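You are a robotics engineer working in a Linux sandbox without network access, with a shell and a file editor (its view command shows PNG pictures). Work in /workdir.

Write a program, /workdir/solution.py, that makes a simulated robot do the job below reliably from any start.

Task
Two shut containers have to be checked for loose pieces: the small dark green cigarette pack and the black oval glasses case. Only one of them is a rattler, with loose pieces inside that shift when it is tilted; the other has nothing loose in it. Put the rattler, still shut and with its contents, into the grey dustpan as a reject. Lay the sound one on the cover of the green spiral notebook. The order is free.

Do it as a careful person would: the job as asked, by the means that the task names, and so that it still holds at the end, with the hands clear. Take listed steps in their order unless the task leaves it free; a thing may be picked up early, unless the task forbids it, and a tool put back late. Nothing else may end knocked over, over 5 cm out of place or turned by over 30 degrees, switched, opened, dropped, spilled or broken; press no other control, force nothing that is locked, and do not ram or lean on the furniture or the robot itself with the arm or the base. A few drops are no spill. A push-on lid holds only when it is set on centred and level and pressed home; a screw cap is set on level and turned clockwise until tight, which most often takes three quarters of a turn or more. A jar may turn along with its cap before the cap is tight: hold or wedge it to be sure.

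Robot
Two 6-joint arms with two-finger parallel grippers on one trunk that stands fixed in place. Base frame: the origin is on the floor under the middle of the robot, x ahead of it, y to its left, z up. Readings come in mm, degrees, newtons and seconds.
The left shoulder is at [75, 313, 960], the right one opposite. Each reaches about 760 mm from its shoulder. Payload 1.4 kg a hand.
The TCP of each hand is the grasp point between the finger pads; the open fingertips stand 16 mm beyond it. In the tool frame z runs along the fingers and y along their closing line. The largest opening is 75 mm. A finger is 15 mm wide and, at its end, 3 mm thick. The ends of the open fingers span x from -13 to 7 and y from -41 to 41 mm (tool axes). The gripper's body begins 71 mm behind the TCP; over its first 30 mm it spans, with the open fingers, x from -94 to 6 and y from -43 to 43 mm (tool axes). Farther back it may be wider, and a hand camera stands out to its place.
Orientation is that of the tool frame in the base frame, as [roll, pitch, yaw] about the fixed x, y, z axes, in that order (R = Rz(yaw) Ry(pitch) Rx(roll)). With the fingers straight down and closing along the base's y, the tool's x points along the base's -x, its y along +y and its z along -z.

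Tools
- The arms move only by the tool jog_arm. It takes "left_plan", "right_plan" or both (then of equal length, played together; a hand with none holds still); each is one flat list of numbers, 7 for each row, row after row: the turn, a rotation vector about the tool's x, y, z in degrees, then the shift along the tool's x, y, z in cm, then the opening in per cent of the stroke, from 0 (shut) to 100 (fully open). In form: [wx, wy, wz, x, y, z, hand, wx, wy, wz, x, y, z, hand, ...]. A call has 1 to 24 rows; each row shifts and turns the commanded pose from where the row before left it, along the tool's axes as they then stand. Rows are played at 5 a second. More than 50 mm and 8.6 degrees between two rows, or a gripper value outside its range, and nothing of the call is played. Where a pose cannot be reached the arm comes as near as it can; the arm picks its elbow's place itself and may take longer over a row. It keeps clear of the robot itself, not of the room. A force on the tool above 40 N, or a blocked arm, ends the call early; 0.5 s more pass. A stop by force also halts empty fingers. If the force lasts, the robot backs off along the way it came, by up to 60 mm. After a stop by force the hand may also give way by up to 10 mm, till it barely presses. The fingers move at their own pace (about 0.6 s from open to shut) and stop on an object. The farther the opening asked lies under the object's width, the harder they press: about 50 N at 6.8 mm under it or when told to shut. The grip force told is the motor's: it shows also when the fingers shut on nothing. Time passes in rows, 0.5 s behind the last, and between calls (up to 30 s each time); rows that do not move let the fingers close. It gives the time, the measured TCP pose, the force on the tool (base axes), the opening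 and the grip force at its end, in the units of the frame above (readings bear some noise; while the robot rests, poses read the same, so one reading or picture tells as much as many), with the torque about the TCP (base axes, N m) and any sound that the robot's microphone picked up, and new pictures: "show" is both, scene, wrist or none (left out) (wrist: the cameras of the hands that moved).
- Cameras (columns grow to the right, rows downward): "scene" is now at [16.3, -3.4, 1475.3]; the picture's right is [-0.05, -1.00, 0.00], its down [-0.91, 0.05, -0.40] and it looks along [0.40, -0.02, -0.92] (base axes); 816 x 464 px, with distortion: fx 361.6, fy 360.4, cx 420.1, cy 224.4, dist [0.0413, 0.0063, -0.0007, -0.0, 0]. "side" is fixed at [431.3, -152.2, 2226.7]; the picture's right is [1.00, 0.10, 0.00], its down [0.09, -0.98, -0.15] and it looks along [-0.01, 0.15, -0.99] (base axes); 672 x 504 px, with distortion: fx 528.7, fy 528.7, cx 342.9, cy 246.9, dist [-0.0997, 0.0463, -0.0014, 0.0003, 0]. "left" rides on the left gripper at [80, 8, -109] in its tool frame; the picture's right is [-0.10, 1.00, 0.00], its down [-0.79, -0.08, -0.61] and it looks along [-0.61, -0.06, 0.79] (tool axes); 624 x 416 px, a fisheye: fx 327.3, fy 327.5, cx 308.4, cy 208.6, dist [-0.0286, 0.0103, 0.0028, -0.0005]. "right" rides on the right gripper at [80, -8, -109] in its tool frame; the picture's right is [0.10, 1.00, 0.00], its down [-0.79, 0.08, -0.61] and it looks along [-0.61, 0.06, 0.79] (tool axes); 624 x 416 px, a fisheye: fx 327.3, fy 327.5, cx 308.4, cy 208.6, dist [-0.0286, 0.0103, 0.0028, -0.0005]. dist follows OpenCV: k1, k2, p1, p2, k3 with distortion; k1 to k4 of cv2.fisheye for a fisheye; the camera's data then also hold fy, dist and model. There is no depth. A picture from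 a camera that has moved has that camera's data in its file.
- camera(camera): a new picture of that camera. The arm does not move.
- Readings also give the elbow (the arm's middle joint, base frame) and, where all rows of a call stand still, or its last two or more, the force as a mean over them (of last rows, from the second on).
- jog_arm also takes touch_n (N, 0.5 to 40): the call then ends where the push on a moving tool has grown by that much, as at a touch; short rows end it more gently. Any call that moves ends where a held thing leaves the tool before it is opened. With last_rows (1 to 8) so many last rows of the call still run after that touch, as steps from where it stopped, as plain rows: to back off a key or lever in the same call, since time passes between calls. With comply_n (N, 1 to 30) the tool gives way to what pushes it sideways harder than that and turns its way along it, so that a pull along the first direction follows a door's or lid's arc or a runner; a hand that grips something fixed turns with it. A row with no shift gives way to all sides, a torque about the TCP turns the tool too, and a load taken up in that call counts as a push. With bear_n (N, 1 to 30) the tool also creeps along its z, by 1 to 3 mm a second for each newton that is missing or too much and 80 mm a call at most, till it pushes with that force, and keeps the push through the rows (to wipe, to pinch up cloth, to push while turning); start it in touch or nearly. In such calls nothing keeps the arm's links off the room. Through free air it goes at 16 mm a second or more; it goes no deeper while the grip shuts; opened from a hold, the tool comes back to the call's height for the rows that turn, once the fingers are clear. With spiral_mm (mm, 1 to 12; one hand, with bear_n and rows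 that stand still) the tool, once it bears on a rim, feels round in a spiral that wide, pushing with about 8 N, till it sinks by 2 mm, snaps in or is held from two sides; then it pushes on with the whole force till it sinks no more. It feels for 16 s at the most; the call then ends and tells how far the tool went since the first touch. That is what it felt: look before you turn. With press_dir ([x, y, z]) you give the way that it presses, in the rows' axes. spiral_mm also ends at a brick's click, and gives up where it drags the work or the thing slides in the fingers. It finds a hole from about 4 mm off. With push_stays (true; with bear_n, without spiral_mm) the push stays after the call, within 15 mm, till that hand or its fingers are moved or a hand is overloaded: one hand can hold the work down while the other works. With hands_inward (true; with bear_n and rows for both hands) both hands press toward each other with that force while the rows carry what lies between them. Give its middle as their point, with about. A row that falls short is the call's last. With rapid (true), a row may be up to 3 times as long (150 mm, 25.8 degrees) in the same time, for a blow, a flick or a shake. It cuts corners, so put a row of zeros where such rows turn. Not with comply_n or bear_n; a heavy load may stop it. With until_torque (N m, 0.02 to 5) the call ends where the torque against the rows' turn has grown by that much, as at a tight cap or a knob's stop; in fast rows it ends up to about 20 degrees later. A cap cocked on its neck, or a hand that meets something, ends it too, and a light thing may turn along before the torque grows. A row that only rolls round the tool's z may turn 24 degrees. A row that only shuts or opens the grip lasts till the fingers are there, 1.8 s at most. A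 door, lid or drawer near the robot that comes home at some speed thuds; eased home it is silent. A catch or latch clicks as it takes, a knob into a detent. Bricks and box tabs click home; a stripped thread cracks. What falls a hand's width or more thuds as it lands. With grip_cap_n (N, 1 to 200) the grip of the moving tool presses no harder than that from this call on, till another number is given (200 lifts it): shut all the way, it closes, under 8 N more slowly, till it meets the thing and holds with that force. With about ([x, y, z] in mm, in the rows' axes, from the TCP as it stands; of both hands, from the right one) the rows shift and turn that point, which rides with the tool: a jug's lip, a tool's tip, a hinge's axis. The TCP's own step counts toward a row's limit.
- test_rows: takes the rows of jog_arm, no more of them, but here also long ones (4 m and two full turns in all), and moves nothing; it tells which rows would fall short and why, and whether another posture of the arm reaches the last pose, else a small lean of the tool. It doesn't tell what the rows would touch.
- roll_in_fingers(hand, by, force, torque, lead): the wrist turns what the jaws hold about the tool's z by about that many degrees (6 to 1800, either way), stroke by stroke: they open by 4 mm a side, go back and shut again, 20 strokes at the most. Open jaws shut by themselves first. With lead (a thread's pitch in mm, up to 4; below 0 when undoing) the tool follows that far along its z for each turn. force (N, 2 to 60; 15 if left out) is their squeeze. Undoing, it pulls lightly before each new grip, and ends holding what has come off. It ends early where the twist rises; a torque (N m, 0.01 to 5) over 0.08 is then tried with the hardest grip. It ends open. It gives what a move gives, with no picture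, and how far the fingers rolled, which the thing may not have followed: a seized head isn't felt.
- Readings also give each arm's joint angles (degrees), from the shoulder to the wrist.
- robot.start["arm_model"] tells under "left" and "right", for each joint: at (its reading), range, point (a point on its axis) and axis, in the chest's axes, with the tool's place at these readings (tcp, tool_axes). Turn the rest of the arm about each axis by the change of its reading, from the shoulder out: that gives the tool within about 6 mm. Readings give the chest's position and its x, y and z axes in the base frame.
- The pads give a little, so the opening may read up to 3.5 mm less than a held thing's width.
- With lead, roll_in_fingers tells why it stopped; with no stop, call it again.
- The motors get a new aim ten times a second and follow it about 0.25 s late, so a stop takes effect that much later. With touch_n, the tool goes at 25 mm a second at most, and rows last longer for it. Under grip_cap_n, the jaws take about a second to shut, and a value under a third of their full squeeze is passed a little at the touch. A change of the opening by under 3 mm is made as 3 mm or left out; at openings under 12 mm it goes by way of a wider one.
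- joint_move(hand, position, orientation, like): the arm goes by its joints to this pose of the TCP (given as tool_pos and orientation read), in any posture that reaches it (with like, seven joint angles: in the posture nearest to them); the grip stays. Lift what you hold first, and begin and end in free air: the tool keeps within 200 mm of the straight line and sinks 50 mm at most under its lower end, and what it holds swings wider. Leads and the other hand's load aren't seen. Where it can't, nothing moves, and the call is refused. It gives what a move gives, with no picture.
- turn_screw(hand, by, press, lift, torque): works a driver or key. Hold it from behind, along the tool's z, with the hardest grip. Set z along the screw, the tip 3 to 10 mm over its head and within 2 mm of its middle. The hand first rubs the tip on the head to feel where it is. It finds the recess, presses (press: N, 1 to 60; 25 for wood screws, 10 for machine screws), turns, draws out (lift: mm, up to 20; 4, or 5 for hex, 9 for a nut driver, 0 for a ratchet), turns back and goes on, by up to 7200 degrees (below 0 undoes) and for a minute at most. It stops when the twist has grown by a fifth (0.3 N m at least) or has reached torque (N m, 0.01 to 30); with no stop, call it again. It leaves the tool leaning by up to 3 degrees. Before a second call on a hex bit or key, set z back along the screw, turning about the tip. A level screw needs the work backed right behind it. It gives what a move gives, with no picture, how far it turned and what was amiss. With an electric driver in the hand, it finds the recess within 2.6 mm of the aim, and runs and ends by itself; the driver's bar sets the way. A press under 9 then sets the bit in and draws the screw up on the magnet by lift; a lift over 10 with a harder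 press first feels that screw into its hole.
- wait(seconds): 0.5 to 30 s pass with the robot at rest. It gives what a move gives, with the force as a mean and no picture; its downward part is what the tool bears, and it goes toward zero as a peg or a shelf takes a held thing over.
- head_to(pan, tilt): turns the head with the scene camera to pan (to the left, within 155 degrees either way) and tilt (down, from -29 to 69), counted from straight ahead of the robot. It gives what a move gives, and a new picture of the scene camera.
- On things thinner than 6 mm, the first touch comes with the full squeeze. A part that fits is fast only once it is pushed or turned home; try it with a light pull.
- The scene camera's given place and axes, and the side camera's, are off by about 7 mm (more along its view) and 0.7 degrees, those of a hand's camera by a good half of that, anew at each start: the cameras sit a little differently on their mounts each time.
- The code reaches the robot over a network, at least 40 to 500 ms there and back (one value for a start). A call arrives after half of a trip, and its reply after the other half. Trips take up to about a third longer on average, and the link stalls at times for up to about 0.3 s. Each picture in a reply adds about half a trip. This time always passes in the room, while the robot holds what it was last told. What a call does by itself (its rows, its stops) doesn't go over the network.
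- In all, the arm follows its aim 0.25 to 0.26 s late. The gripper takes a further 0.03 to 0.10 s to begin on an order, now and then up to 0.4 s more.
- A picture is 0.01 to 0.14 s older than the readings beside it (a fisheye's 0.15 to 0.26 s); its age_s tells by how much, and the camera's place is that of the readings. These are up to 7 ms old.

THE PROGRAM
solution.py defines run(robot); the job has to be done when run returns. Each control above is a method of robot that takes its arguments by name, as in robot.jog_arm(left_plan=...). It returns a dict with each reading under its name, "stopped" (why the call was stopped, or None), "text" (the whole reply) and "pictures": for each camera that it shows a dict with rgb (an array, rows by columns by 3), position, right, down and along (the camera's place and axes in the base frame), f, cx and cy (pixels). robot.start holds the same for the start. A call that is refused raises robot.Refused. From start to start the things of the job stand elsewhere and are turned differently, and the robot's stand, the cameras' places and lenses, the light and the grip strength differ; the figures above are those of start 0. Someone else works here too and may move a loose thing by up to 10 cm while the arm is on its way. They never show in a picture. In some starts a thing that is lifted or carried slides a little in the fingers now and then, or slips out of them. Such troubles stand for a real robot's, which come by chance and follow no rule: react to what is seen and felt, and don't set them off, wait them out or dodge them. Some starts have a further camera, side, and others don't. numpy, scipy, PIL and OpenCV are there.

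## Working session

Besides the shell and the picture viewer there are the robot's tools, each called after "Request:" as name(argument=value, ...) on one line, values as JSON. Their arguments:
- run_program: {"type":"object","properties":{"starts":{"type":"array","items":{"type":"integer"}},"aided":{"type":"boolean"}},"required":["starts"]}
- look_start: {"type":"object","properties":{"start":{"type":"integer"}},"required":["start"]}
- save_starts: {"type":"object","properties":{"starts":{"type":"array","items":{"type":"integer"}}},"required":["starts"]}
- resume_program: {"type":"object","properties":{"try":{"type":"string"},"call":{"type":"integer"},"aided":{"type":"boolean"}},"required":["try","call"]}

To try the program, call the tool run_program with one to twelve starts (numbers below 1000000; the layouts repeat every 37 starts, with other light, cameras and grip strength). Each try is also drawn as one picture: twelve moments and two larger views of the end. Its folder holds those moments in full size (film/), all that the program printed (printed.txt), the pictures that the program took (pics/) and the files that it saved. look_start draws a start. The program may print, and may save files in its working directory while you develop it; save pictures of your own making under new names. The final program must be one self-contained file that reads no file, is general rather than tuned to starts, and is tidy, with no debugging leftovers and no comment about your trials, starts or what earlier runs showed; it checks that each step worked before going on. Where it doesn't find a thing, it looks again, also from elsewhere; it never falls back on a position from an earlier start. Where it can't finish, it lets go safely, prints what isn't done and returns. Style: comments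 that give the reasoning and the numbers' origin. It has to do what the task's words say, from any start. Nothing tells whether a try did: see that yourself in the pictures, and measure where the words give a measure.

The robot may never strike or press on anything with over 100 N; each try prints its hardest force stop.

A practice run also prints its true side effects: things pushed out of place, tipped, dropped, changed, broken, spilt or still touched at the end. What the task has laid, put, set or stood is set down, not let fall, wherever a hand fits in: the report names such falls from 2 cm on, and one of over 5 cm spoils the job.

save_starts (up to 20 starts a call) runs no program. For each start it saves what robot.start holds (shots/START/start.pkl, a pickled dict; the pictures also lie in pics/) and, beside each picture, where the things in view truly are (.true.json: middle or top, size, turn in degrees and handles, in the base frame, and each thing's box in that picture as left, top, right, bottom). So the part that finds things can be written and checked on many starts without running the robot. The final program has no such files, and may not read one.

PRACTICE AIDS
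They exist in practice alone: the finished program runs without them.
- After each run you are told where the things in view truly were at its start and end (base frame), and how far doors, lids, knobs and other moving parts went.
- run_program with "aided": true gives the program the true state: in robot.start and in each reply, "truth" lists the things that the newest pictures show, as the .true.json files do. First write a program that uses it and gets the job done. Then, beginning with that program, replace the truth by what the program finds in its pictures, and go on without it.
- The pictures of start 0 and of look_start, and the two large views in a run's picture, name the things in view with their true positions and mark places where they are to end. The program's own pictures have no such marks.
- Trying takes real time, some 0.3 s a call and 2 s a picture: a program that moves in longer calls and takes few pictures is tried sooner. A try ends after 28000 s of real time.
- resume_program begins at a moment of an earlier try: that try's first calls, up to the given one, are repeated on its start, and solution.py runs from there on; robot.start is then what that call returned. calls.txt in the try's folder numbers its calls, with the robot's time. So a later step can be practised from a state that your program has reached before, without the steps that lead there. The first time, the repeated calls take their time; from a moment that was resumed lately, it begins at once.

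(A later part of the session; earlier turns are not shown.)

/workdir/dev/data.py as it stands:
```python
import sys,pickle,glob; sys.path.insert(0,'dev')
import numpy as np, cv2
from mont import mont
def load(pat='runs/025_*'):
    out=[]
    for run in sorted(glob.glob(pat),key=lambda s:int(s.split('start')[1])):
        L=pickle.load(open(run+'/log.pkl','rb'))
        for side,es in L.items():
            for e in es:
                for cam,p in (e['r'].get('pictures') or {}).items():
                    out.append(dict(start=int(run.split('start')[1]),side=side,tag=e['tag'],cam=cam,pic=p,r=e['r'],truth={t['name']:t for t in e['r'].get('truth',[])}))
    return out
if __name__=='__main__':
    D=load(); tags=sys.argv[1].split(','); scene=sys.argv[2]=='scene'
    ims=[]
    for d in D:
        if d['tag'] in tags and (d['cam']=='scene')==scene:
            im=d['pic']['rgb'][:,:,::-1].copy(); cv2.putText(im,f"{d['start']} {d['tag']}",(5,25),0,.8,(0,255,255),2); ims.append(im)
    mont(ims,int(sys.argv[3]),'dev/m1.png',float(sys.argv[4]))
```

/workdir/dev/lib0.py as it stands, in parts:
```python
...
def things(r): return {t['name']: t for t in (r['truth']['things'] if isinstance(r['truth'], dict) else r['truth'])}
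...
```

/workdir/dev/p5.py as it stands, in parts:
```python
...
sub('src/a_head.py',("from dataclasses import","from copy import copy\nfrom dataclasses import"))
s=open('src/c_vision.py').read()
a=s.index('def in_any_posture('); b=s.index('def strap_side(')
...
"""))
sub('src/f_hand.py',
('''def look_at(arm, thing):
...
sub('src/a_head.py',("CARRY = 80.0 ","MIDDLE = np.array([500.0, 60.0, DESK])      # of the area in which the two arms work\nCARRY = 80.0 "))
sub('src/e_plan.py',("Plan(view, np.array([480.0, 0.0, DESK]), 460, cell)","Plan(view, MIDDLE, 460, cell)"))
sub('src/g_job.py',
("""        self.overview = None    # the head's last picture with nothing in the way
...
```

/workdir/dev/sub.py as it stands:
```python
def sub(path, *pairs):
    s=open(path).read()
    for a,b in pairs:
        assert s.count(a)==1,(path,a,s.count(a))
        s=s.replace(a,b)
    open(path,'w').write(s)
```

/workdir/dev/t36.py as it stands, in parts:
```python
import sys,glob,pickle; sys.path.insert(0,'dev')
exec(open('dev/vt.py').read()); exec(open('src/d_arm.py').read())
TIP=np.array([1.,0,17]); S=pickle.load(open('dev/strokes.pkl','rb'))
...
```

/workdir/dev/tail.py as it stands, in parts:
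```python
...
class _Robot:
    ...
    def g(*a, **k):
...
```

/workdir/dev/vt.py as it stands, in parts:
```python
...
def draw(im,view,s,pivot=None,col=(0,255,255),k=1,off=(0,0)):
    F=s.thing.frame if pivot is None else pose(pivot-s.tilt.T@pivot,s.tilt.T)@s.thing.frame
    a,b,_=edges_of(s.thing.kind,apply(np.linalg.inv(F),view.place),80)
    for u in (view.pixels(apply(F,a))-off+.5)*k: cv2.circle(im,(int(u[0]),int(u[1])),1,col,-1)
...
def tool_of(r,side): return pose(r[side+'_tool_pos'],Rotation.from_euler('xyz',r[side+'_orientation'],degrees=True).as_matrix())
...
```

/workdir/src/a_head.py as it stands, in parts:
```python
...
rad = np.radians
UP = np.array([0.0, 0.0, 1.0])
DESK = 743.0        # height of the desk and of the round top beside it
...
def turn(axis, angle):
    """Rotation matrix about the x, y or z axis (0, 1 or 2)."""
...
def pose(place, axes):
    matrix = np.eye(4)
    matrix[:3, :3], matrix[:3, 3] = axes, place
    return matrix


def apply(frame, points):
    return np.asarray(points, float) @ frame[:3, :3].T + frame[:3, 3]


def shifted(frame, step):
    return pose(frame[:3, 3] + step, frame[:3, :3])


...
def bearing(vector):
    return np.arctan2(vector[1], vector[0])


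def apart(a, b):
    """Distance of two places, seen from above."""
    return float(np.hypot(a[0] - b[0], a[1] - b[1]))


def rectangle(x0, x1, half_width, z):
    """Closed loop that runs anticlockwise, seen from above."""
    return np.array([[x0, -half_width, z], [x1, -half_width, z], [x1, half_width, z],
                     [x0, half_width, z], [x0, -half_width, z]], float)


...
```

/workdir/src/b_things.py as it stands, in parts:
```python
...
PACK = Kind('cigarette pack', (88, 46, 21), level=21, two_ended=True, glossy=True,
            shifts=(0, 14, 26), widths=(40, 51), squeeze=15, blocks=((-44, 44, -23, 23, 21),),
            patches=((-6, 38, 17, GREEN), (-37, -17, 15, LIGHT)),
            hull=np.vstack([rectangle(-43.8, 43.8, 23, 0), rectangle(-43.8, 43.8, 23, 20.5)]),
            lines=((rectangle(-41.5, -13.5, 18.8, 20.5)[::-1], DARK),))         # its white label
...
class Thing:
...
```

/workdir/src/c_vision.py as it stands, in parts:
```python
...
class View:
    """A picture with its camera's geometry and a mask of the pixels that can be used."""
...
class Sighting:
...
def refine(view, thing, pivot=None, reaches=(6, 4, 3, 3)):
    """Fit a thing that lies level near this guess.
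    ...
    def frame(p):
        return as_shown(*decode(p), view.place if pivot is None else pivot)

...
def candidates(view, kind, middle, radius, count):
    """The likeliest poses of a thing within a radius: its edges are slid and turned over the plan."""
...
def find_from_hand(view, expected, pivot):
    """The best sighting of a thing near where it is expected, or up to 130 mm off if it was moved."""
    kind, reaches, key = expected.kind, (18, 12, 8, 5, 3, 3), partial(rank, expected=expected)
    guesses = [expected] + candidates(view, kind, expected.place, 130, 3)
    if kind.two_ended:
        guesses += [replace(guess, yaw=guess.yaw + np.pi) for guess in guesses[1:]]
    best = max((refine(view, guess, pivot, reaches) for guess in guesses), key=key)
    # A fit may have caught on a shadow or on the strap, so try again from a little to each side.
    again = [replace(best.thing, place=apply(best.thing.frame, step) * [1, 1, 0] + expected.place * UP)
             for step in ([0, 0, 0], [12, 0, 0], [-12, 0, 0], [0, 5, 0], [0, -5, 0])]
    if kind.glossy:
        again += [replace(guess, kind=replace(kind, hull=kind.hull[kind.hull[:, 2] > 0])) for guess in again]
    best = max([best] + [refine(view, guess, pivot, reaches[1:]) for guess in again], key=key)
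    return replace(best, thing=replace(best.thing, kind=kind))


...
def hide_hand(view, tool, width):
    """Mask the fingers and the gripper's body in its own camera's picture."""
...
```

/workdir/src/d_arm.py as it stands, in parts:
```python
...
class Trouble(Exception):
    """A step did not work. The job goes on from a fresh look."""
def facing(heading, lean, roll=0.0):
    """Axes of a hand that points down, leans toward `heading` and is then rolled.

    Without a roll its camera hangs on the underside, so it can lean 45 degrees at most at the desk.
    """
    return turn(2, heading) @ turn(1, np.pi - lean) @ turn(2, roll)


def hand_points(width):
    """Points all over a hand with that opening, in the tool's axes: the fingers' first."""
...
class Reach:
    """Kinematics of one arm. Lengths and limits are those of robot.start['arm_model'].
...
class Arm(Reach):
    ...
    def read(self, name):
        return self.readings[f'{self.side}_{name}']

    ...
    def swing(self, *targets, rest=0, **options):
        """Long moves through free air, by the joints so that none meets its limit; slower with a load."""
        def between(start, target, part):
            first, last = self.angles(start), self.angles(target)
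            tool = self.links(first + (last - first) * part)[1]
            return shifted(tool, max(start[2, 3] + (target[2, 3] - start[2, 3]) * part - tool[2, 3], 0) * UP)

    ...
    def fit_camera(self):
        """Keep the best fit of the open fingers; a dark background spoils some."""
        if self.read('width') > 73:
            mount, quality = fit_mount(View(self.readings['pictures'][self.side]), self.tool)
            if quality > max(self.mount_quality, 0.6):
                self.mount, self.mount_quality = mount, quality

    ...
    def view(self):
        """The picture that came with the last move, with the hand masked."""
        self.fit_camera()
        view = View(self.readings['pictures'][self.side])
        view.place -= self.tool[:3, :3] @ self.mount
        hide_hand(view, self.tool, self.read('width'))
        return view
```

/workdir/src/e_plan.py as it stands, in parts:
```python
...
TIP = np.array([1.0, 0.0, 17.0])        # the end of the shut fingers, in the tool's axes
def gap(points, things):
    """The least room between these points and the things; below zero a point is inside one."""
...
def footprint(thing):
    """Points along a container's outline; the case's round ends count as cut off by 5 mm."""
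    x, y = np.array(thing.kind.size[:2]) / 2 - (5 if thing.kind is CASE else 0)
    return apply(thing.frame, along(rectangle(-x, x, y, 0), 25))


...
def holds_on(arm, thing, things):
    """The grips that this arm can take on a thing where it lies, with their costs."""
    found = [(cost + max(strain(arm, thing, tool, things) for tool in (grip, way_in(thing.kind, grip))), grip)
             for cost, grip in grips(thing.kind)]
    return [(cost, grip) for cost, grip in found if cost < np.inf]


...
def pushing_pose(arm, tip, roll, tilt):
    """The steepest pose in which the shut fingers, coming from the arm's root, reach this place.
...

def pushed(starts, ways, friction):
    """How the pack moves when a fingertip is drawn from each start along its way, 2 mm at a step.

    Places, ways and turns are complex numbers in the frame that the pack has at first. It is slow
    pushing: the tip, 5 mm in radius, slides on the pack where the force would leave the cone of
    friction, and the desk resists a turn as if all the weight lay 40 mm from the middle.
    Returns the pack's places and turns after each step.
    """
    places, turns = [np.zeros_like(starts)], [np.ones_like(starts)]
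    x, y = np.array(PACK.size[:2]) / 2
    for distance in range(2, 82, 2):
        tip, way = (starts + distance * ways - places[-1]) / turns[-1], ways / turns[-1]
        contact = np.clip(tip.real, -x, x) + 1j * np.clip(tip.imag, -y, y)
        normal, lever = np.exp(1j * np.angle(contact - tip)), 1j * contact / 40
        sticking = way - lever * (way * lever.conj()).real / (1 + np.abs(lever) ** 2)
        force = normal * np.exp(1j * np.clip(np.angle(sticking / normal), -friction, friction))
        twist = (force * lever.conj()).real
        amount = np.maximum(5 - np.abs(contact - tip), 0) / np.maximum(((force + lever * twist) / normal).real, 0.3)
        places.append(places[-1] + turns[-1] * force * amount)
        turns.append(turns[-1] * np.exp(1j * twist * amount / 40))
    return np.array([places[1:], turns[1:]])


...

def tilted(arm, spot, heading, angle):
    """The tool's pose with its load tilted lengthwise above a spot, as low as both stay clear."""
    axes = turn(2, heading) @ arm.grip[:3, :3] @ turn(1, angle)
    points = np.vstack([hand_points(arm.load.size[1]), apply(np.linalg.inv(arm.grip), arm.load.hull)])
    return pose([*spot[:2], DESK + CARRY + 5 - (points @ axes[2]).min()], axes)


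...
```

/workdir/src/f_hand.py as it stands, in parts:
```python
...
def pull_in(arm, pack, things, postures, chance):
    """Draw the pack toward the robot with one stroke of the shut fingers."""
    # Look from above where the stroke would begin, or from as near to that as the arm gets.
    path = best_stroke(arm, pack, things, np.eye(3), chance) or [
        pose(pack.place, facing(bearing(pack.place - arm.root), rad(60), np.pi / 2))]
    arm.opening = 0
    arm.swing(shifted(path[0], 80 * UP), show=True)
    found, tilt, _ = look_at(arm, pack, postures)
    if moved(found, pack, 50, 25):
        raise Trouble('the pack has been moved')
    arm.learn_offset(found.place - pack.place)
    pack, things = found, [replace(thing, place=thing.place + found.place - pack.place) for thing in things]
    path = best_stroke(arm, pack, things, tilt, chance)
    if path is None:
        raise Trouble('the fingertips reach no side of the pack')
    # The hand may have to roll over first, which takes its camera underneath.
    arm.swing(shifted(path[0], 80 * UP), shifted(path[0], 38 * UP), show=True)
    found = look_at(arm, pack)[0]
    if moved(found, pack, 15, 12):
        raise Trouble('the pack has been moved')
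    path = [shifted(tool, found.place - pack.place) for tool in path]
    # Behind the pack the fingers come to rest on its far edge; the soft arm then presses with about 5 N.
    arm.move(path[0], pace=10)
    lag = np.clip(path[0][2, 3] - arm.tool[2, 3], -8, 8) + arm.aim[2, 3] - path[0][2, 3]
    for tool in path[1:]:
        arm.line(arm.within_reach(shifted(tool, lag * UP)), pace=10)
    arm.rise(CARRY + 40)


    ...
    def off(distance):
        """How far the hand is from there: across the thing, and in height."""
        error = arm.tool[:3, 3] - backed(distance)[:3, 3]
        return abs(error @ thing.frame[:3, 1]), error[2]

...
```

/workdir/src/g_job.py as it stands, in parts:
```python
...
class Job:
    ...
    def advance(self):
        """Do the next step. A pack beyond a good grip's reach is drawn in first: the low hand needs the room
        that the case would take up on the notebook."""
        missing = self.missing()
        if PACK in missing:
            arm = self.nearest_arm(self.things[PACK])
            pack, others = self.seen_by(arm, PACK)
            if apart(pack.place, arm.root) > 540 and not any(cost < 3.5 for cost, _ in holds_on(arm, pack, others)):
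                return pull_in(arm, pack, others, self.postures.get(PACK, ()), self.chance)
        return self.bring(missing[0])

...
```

View /workdir/dev/m1.png

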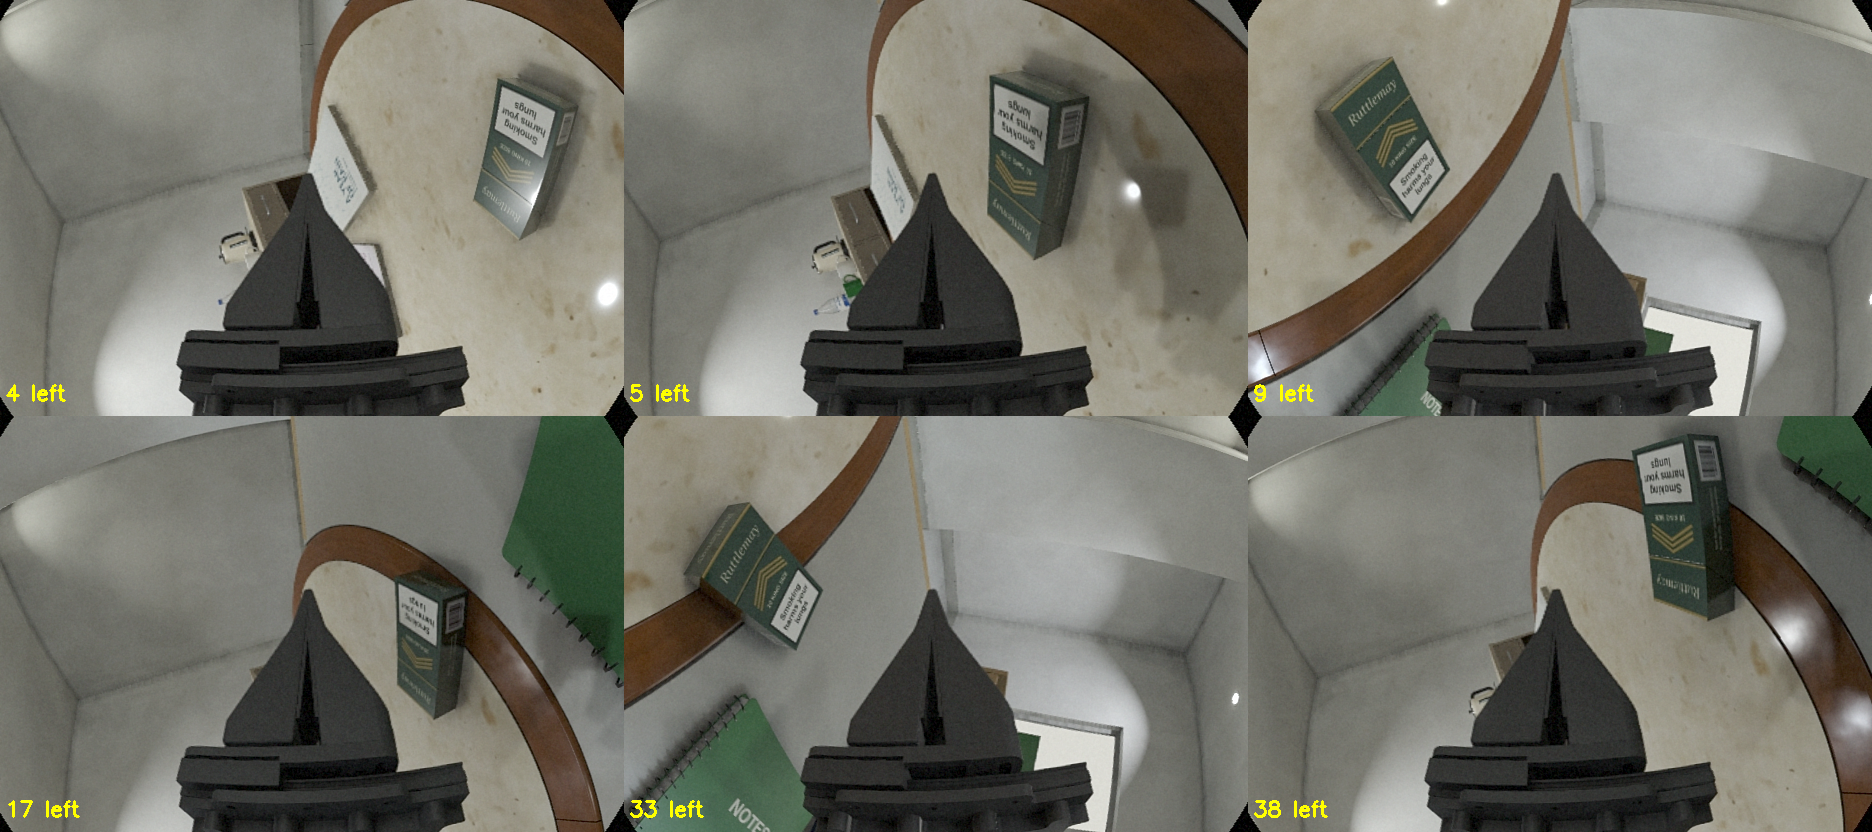

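```bash
cd /workdir; export OMP_NUM_THREADS=1; cat > dev/t38.py <<'P'
import sys,glob,pickle; sys.path.insert(0,'dev')
exec(open('dev/vt.py').read()); exec(open('src/d_arm.py').read())
L=pickle.load(open('runs/041_start163/log.pkl','rb')); ims=[]
for n,exp in ((4,(768,318,743,98)),(33,(802,226,720,110)),(54,(807,185,713,110)),(62,(807,185,713,110)),(66,(807,185,713,110)),(70,(807,185,713,110))):
    e=[e for e in L if e['n']==n][0]; T=tool_of(e['r'],'left'); p=e['r']['pictures']['left']
    v=View(p); v.place-=T[:3,:3]@e['mount']; hide_hand(v,T,0)
    ex=Thing(PACK,np.array(exp[:3],float),rad(exp[3])); rng=np.random.default_rng(0)
    s0=find_from_hand(v,ex,T[:3,3])
    S=[refine(v,replace(ex,place=ex.place+rng.uniform(-35,35,3),yaw=ex.yaw+rng.uniform(-.1,.1)),T[:3,3],(18,12,8,5,3,3)) for _ in range(150)]
    s=max(S,key=rank)
    print(n,'age',p.get('age_s'),s0.thing.place.round(),round(s0.quality,2),'|',s.thing.place.round(),round(s.quality,2),Rotation.from_matrix(s.tilt).as_rotvec(degrees=True).round(1),sum(x.quality>.8*s.quality for x in S), e['r']['left_joint angles'])
    print('    ',[(g.place[:2].round(),round(np.degrees(g.yaw))) for g in candidates(v,PACK,ex.place,130,3)])
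    im=np.ascontiguousarray(p['rgb']).copy(); draw(im,v,s0,T[:3,3],(255,0,0)); draw(im,v,s,T[:3,3],(0,255,255)); ims.append(im)
from PIL import Image
Image.fromarray(np.vstack([np.hstack(ims[:3]),np.hstack(ims[3:])])).save('dev/m1.png')
P
python dev/t38.py
```

```text
4 age 0.169 [760. 307. 732.] 0.49 | [770. 324. 712.] 0.8 [ 1.8 -1.2  0. ] 6 [-3.8, 74.0, 0.0, 45.0, -1.0, 94.0, 92.1]
     [(array([755., 305.]), 99), (array([758., 290.]), 279), (array([761., 275.]), 108)]
33 age 0.185 [771. 244. 710.] 0.39 | [784. 231. 691.] 0.63 [-1.4 -2.1  0. ] 7 [9.9, 82.1, 0.0, 36.7, 0.4, 93.2, -87.9]
     [(array([744., 249.]), 27), (array([765., 252.]), 117), (array([771., 237.]), 117)]
54 age 0.175 [771. 203. 700.] 0.27 | [786. 187. 674.] 0.56 [-2.  -1.1  0. ] 5 [13.4, 84.2, 0.0, 33.9, 1.3, 93.6, -87.3]
     [(array([767., 214.]), 117), (array([785., 226.]), 198), (array([752., 241.]), 297)]
62 age 0.178 [774. 212. 703.] 0.33 | [790. 185. 680.] 0.58 [-2.5 -1.3  0. ] 6 [13.3, 83.3, 0.0, 35.5, -0.4, 93.4, -87.6]
     [(array([770., 211.]), 108), (array([791., 223.]), 198), (array([758., 238.]), 297)]
66 age 0.183 [773. 209. 701.] 0.34 | [791. 189. 680.] 0.58 [-1.2 -1.8  0. ] 5 [13.2, 83.4, 0.0, 34.9, -0.7, 93.3, -87.6]
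     [(array([770., 211.]), 108), (array([788., 223.]), 198), (array([761., 238.]), 288)]
70 age 0.165 [805. 185. 699.] 0.65 | [806. 185. 697.] 0.67 [-1.7 -3.3  0. ] 17 [13.1, 82.0, 0.0, 37.3, -1.5, 93.4, -87.6]
     [(array([788., 199.]), 108), (array([797., 214.]), 198), (array([767., 202.]), 27)]
```

View /workdir/dev/m1.png

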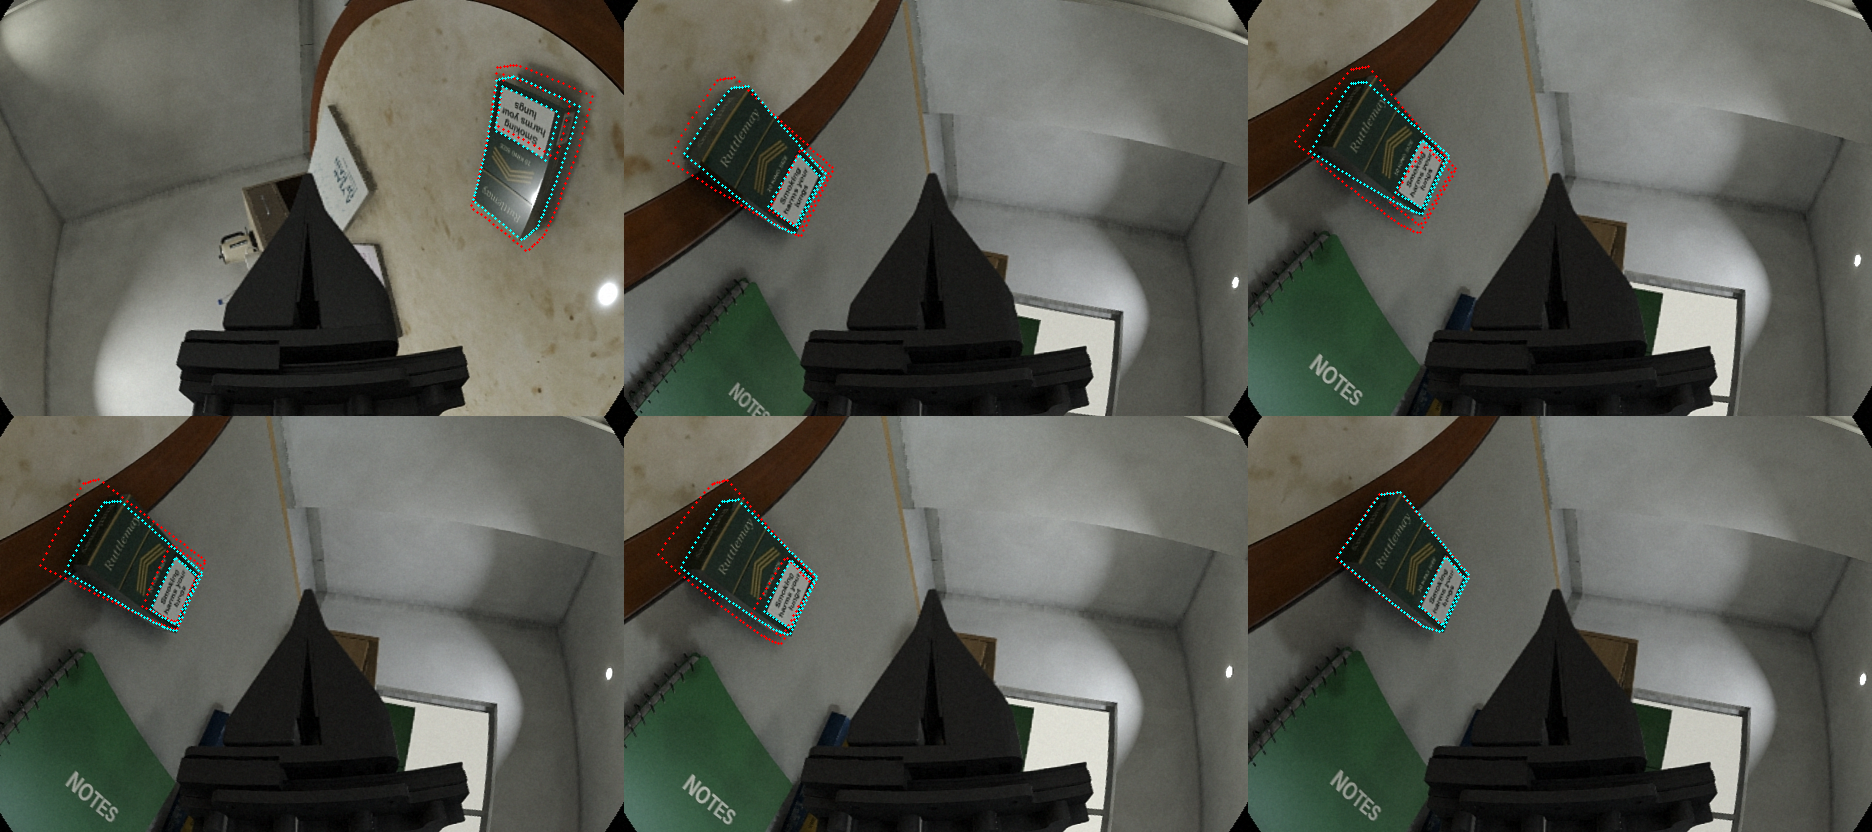

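```bash
cd /workdir; export OMP_NUM_THREADS=1; cp -r src dev/v4; python - <<'P'
import sys,re; sys.path.insert(0,'dev')
from sub import sub
s=open('src/e_plan.py').read()
a=s.index('def pushed('); b=s.index('def tilted(')
new='''def strokes(pack, root, reach):
    """Ways to move the pack with the shut fingers: (worth, where the tips go down, direction, length).

    Flat on its top the fingers only slide. But with their tips past an edge that faces away from the
    robot they rest on that edge, and the pack follows them. Such an edge is nearest when the pack lies
    about 35 degrees askew, so a pack at the limit of their reach is first turned that way.
    """
    out = (pack.place - root) * [1, 1, 0] / apart(pack.place, root)
    across = np.cross(UP, out)
    corners = apply(pack.frame, rectangle(-PACK.size[0] / 2, PACK.size[0] / 2, PACK.size[1] / 2, 6))    # at the tips' height
    half_span = ((corners - pack.place) @ across).max()
    to_turn = abs(np.degrees(np.arccos(abs(pack.frame[:3, 0] @ out))) - 35)
    for side in zip(corners, corners[1:]):
        normal = np.cross(side[1] - side[0], UP) / apart(*side)
        away, hand = normal @ out, np.copysign(1, normal @ across)
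        if away > np.cos(rad(68)):
            # The fingers slide along the edge if they are drawn more than about 40 degrees off its normal.
            way = turn(2, hand * max(np.arccos(min(away, 1)) - rad(35), 0)) @ -out
            for point in np.linspace(*side, 13):
                # The tips should be 13 mm outside the edge: their half width and the arm's error.
                past = min(13 / away, 25, reach - apart(point, root))
                aside = abs((point - pack.place) @ across)
                sureness = np.clip((past * away + 3) / 13, 0.01, 1) * np.clip((half_span - aside + 3) / 15, 0, 1)
                yield sureness * (1 + away) / 2 * (1 - aside / 200), point + past * out, way, 100
        if -0.6 < away < 0.2 and to_turn > 13:
            # A push next to a side's near corner turns the pack by about a degree a mm; it follows that corner in.
            near, far = sorted(side, key=lambda corner: apart(corner, root))
            way = turn(2, -hand * rad(25)) @ -normal
            yield 0.3 if away < 0 else 0.2, near + 16 * (far - near) / apart(*side) - 14 * way, way, 20 + to_turn


def best_stroke(arm, pack, things, tilt, chance):
    """The tool's poses along the best stroke that keeps the hand and the pack off the other things.

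    Chance has a part in the choice, so that a stroke which did nothing is not simply repeated.
    """
    inward = arm.inward(pack.place)
    reach = next(reach for reach in range(790, 0, -2) if all(pushing_pose(
        arm, pack.place + 6 * UP + (apart(pack.place, arm.root) - reach) * inward, roll, tilt) is not None
        for roll in (np.pi / 2, -np.pi / 2)))
    choices = [(worth * part * np.cos(bend) ** 4, start, turn(2, bend) @ way * length * part)
               for worth, start, way, length in strokes(pack, arm.root, reach - 1)
               for worth in [worth * chance.uniform(0.75, 1)] for part in (1, 0.7, 0.4) for bend in rad([0, 20, -20])]
    for _, start, step in sorted(choices, key=lambda choice: -choice[0]):
        if min(gap(footprint(pack) + step * part, things) for part in (0.5, 1)) < 8:
            continue
        # The fingers push with their straight edge, which is on the camera's side, if there is room for it.
        roll = np.copysign(np.pi / 2, np.cross(step, inward)[2])
        for roll in (roll, -roll):
            path = [pushing_pose(arm, point, roll, tilt) for point in np.linspace(start, start + step, 3)]
            if all(tool is not None and gap(apply(tool, hand_points(0)), things) > 8 for tool in path):
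                return path
    return None


'''
open('src/e_plan.py','w').write(s[:a]+new+s[b:])
sub('src/f_hand.py',
("""    # Look from above where the stroke would begin, or from as near to that as the arm gets.
    path = best_stroke(arm, pack, things, np.eye(3), chance) or [
        pose(pack.place, facing(bearing(pack.place - arm.root), rad(60), np.pi / 2))]
    arm.opening = 0
    arm.swing(shifted(path[0], 80 * UP), show=True)
""","""    # Look from above where the stroke would begin. The arm rests first, as a picture is older than the readings.
    path = best_stroke(arm, pack, things, np.eye(3), chance) or [
        pose(pack.place + 40 * arm.inward(pack.place), facing(bearing(pack.place - arm.root), rad(60), np.pi / 2))]
    arm.opening = 0
    arm.swing(shifted(path[0], 80 * UP), rest=3, show=True)
"""),
("shifted(path[0], 38 * UP), show=True)","shifted(path[0], 38 * UP), rest=2, show=True)"),
("raise Trouble('the fingertips reach no side of the pack')","raise Trouble('there is no room to draw the pack in')"))
sub('src/c_vision.py',
("""    # A fit may have caught on a shadow or on the strap, so try again from a little to each side.
""","""    # A fit may have caught on a shadow or on the strap, so try again from a little to each side,
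    # and from nearer and farther, as the arm's height can be 30 mm off.
"""),
("""    if kind.glossy:
        again +=""","""    sight = (best.thing.place - view.place) / (view.place[2] - best.thing.place[2])
    again += [replace(best.thing, place=best.thing.place + lower * sight) for lower in (-20, 20)]
    if kind.glossy:
        again +="""))
P
python dev/t38.py | grep age
cat > dev/t39.py <<'P'
import sys,glob,pickle; sys.path.insert(0,'dev')
exec(open('dev/vt.py').read()); exec(open('src/d_arm.py').read()); exec(open('src/e_plan.py').read())
from PIL import Image
K=Reach('left'); rng=np.random.default_rng(0); rows=[]
for r in (600,700,725,740,755):
    row=[]
    for psi in (0,10,25,45,60,75,88,-80,-15):
        im=np.full((200,200,3),255,np.uint8); P=Thing(PACK,np.array([60+r,300,DESK]),rad(psi)); t=time.time()
        px=lambda p:(int(100-(p[1]-300)*.8),int(75-(p[0]-60-r)*.8))
        cv2.polylines(im,[np.array([px(p) for p in apply(P.frame,rectangle(-44,44,23,0))])],True,(0,120,0),1)
        for _ in range(3):
            path=best_stroke(K,P,[],np.eye(3),rng)
            if path:
                a,b=apply(path[0],TIP),apply(path[-1],TIP); cv2.arrowedLine(im,px(a),px(b),(255,0,0),1)
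                cv2.polylines(im,[np.array([px(p) for p in apply(path[0],[[6,0,-40],[6,0,17],[-6,0,13],[-25,0,-12]])])],False,(0,0,255),1)
        cv2.putText(im,'%d %d %.1fs'%(r,psi,(time.time()-t)/3),(2,195),0,.45,(0,0,0)); row.append(im)
    rows.append(np.hstack(row))
Image.fromarray(np.vstack(rows)).save('dev/m1.png')
P
python dev/t39.py
```

```text
4 age 0.169 [770. 324. 712.] 0.8 | [770. 324. 712.] 0.8 [ 1.8 -1.2  0. ] 6 [-3.8, 74.0, 0.0, 45.0, -1.0, 94.0, 92.1]
33 age 0.185 [784. 227. 687.] 0.65 | [784. 231. 691.] 0.63 [-1.4 -2.1  0. ] 7 [9.9, 82.1, 0.0, 36.7, 0.4, 93.2, -87.9]
54 age 0.175 [789. 192. 673.] 0.52 | [786. 187. 674.] 0.56 [-2.  -1.1  0. ] 5 [13.4, 84.2, 0.0, 33.9, 1.3, 93.6, -87.3]
62 age 0.178 [793. 191. 679.] 0.51 | [790. 185. 680.] 0.58 [-2.5 -1.3  0. ] 6 [13.3, 83.3, 0.0, 35.5, -0.4, 93.4, -87.6]
66 age 0.183 [791. 189. 678.] 0.59 | [791. 189. 680.] 0.58 [-1.2 -1.8  0. ] 5 [13.2, 83.4, 0.0, 34.9, -0.7, 93.3, -87.6]
70 age 0.165 [805. 192. 701.] 0.78 | [806. 185. 697.] 0.67 [-1.7 -3.3  0. ] 17 [13.1, 82.0, 0.0, 37.3, -1.5, 93.4, -87.6]
```

View /workdir/dev/m1.png

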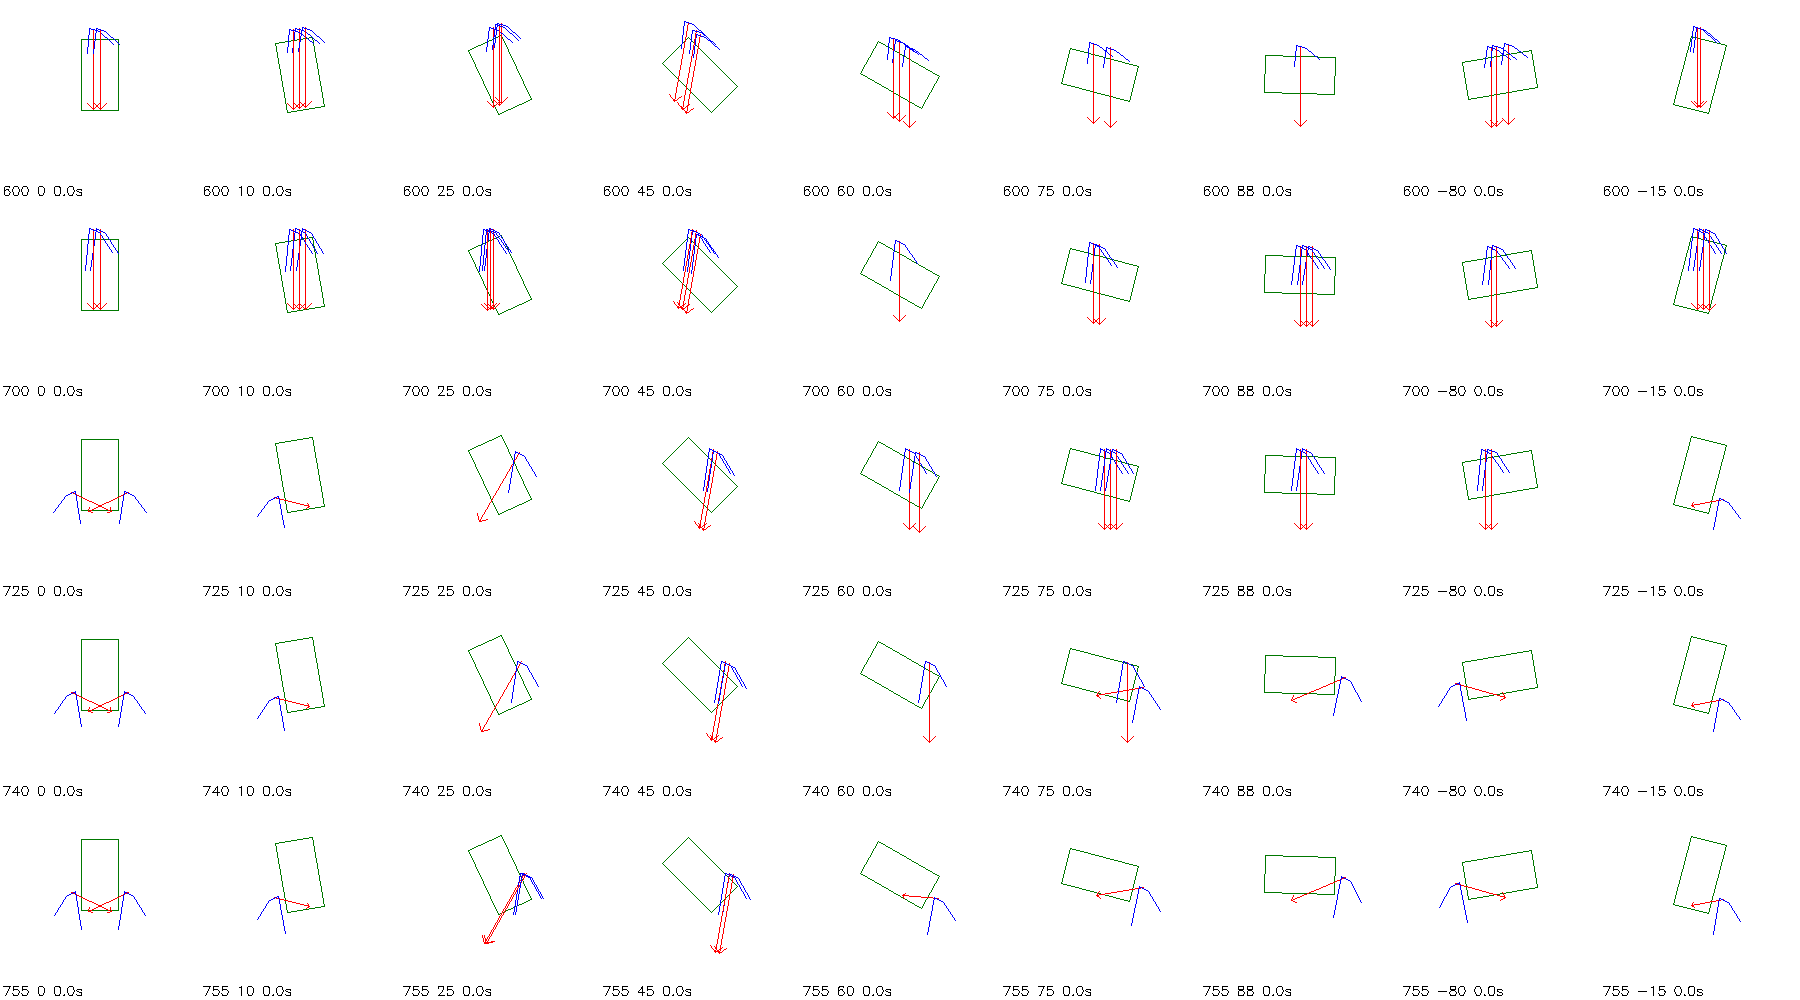

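```bash
cd /workdir; export OMP_NUM_THREADS=1; python - <<'P'
import sys,re; sys.path.insert(0,'dev')
from sub import sub
sub('src/e_plan.py',
("point + past * out, way, 100\n","point + past * out, way, length\n"),
("    to_turn = abs(","    length = np.clip(apart(pack.place, root) - 490, 50, 100)        # grips are easy within about 500 mm\n    to_turn = abs("))
sub('src/g_job.py',
("""        that the case would take up on the notebook.\"\"\"""","""        that the case would take up on the notebook. If that fails time and again, any grip is tried in between.\"\"\""""),
("""            if apart(pack.place, arm.root) > 540 and not any(cost < 3.5 for cost, _ in holds_on(arm, pack, others)):
""","""            good = 3.5 if self.misses % 3 < 2 else np.inf
            if apart(pack.place, arm.root) > 540 and not any(cost < good for cost, _ in holds_on(arm, pack, others)):
"""))
P
sh dev/build.sh dev/tail.py
```

```text
(no output)
```

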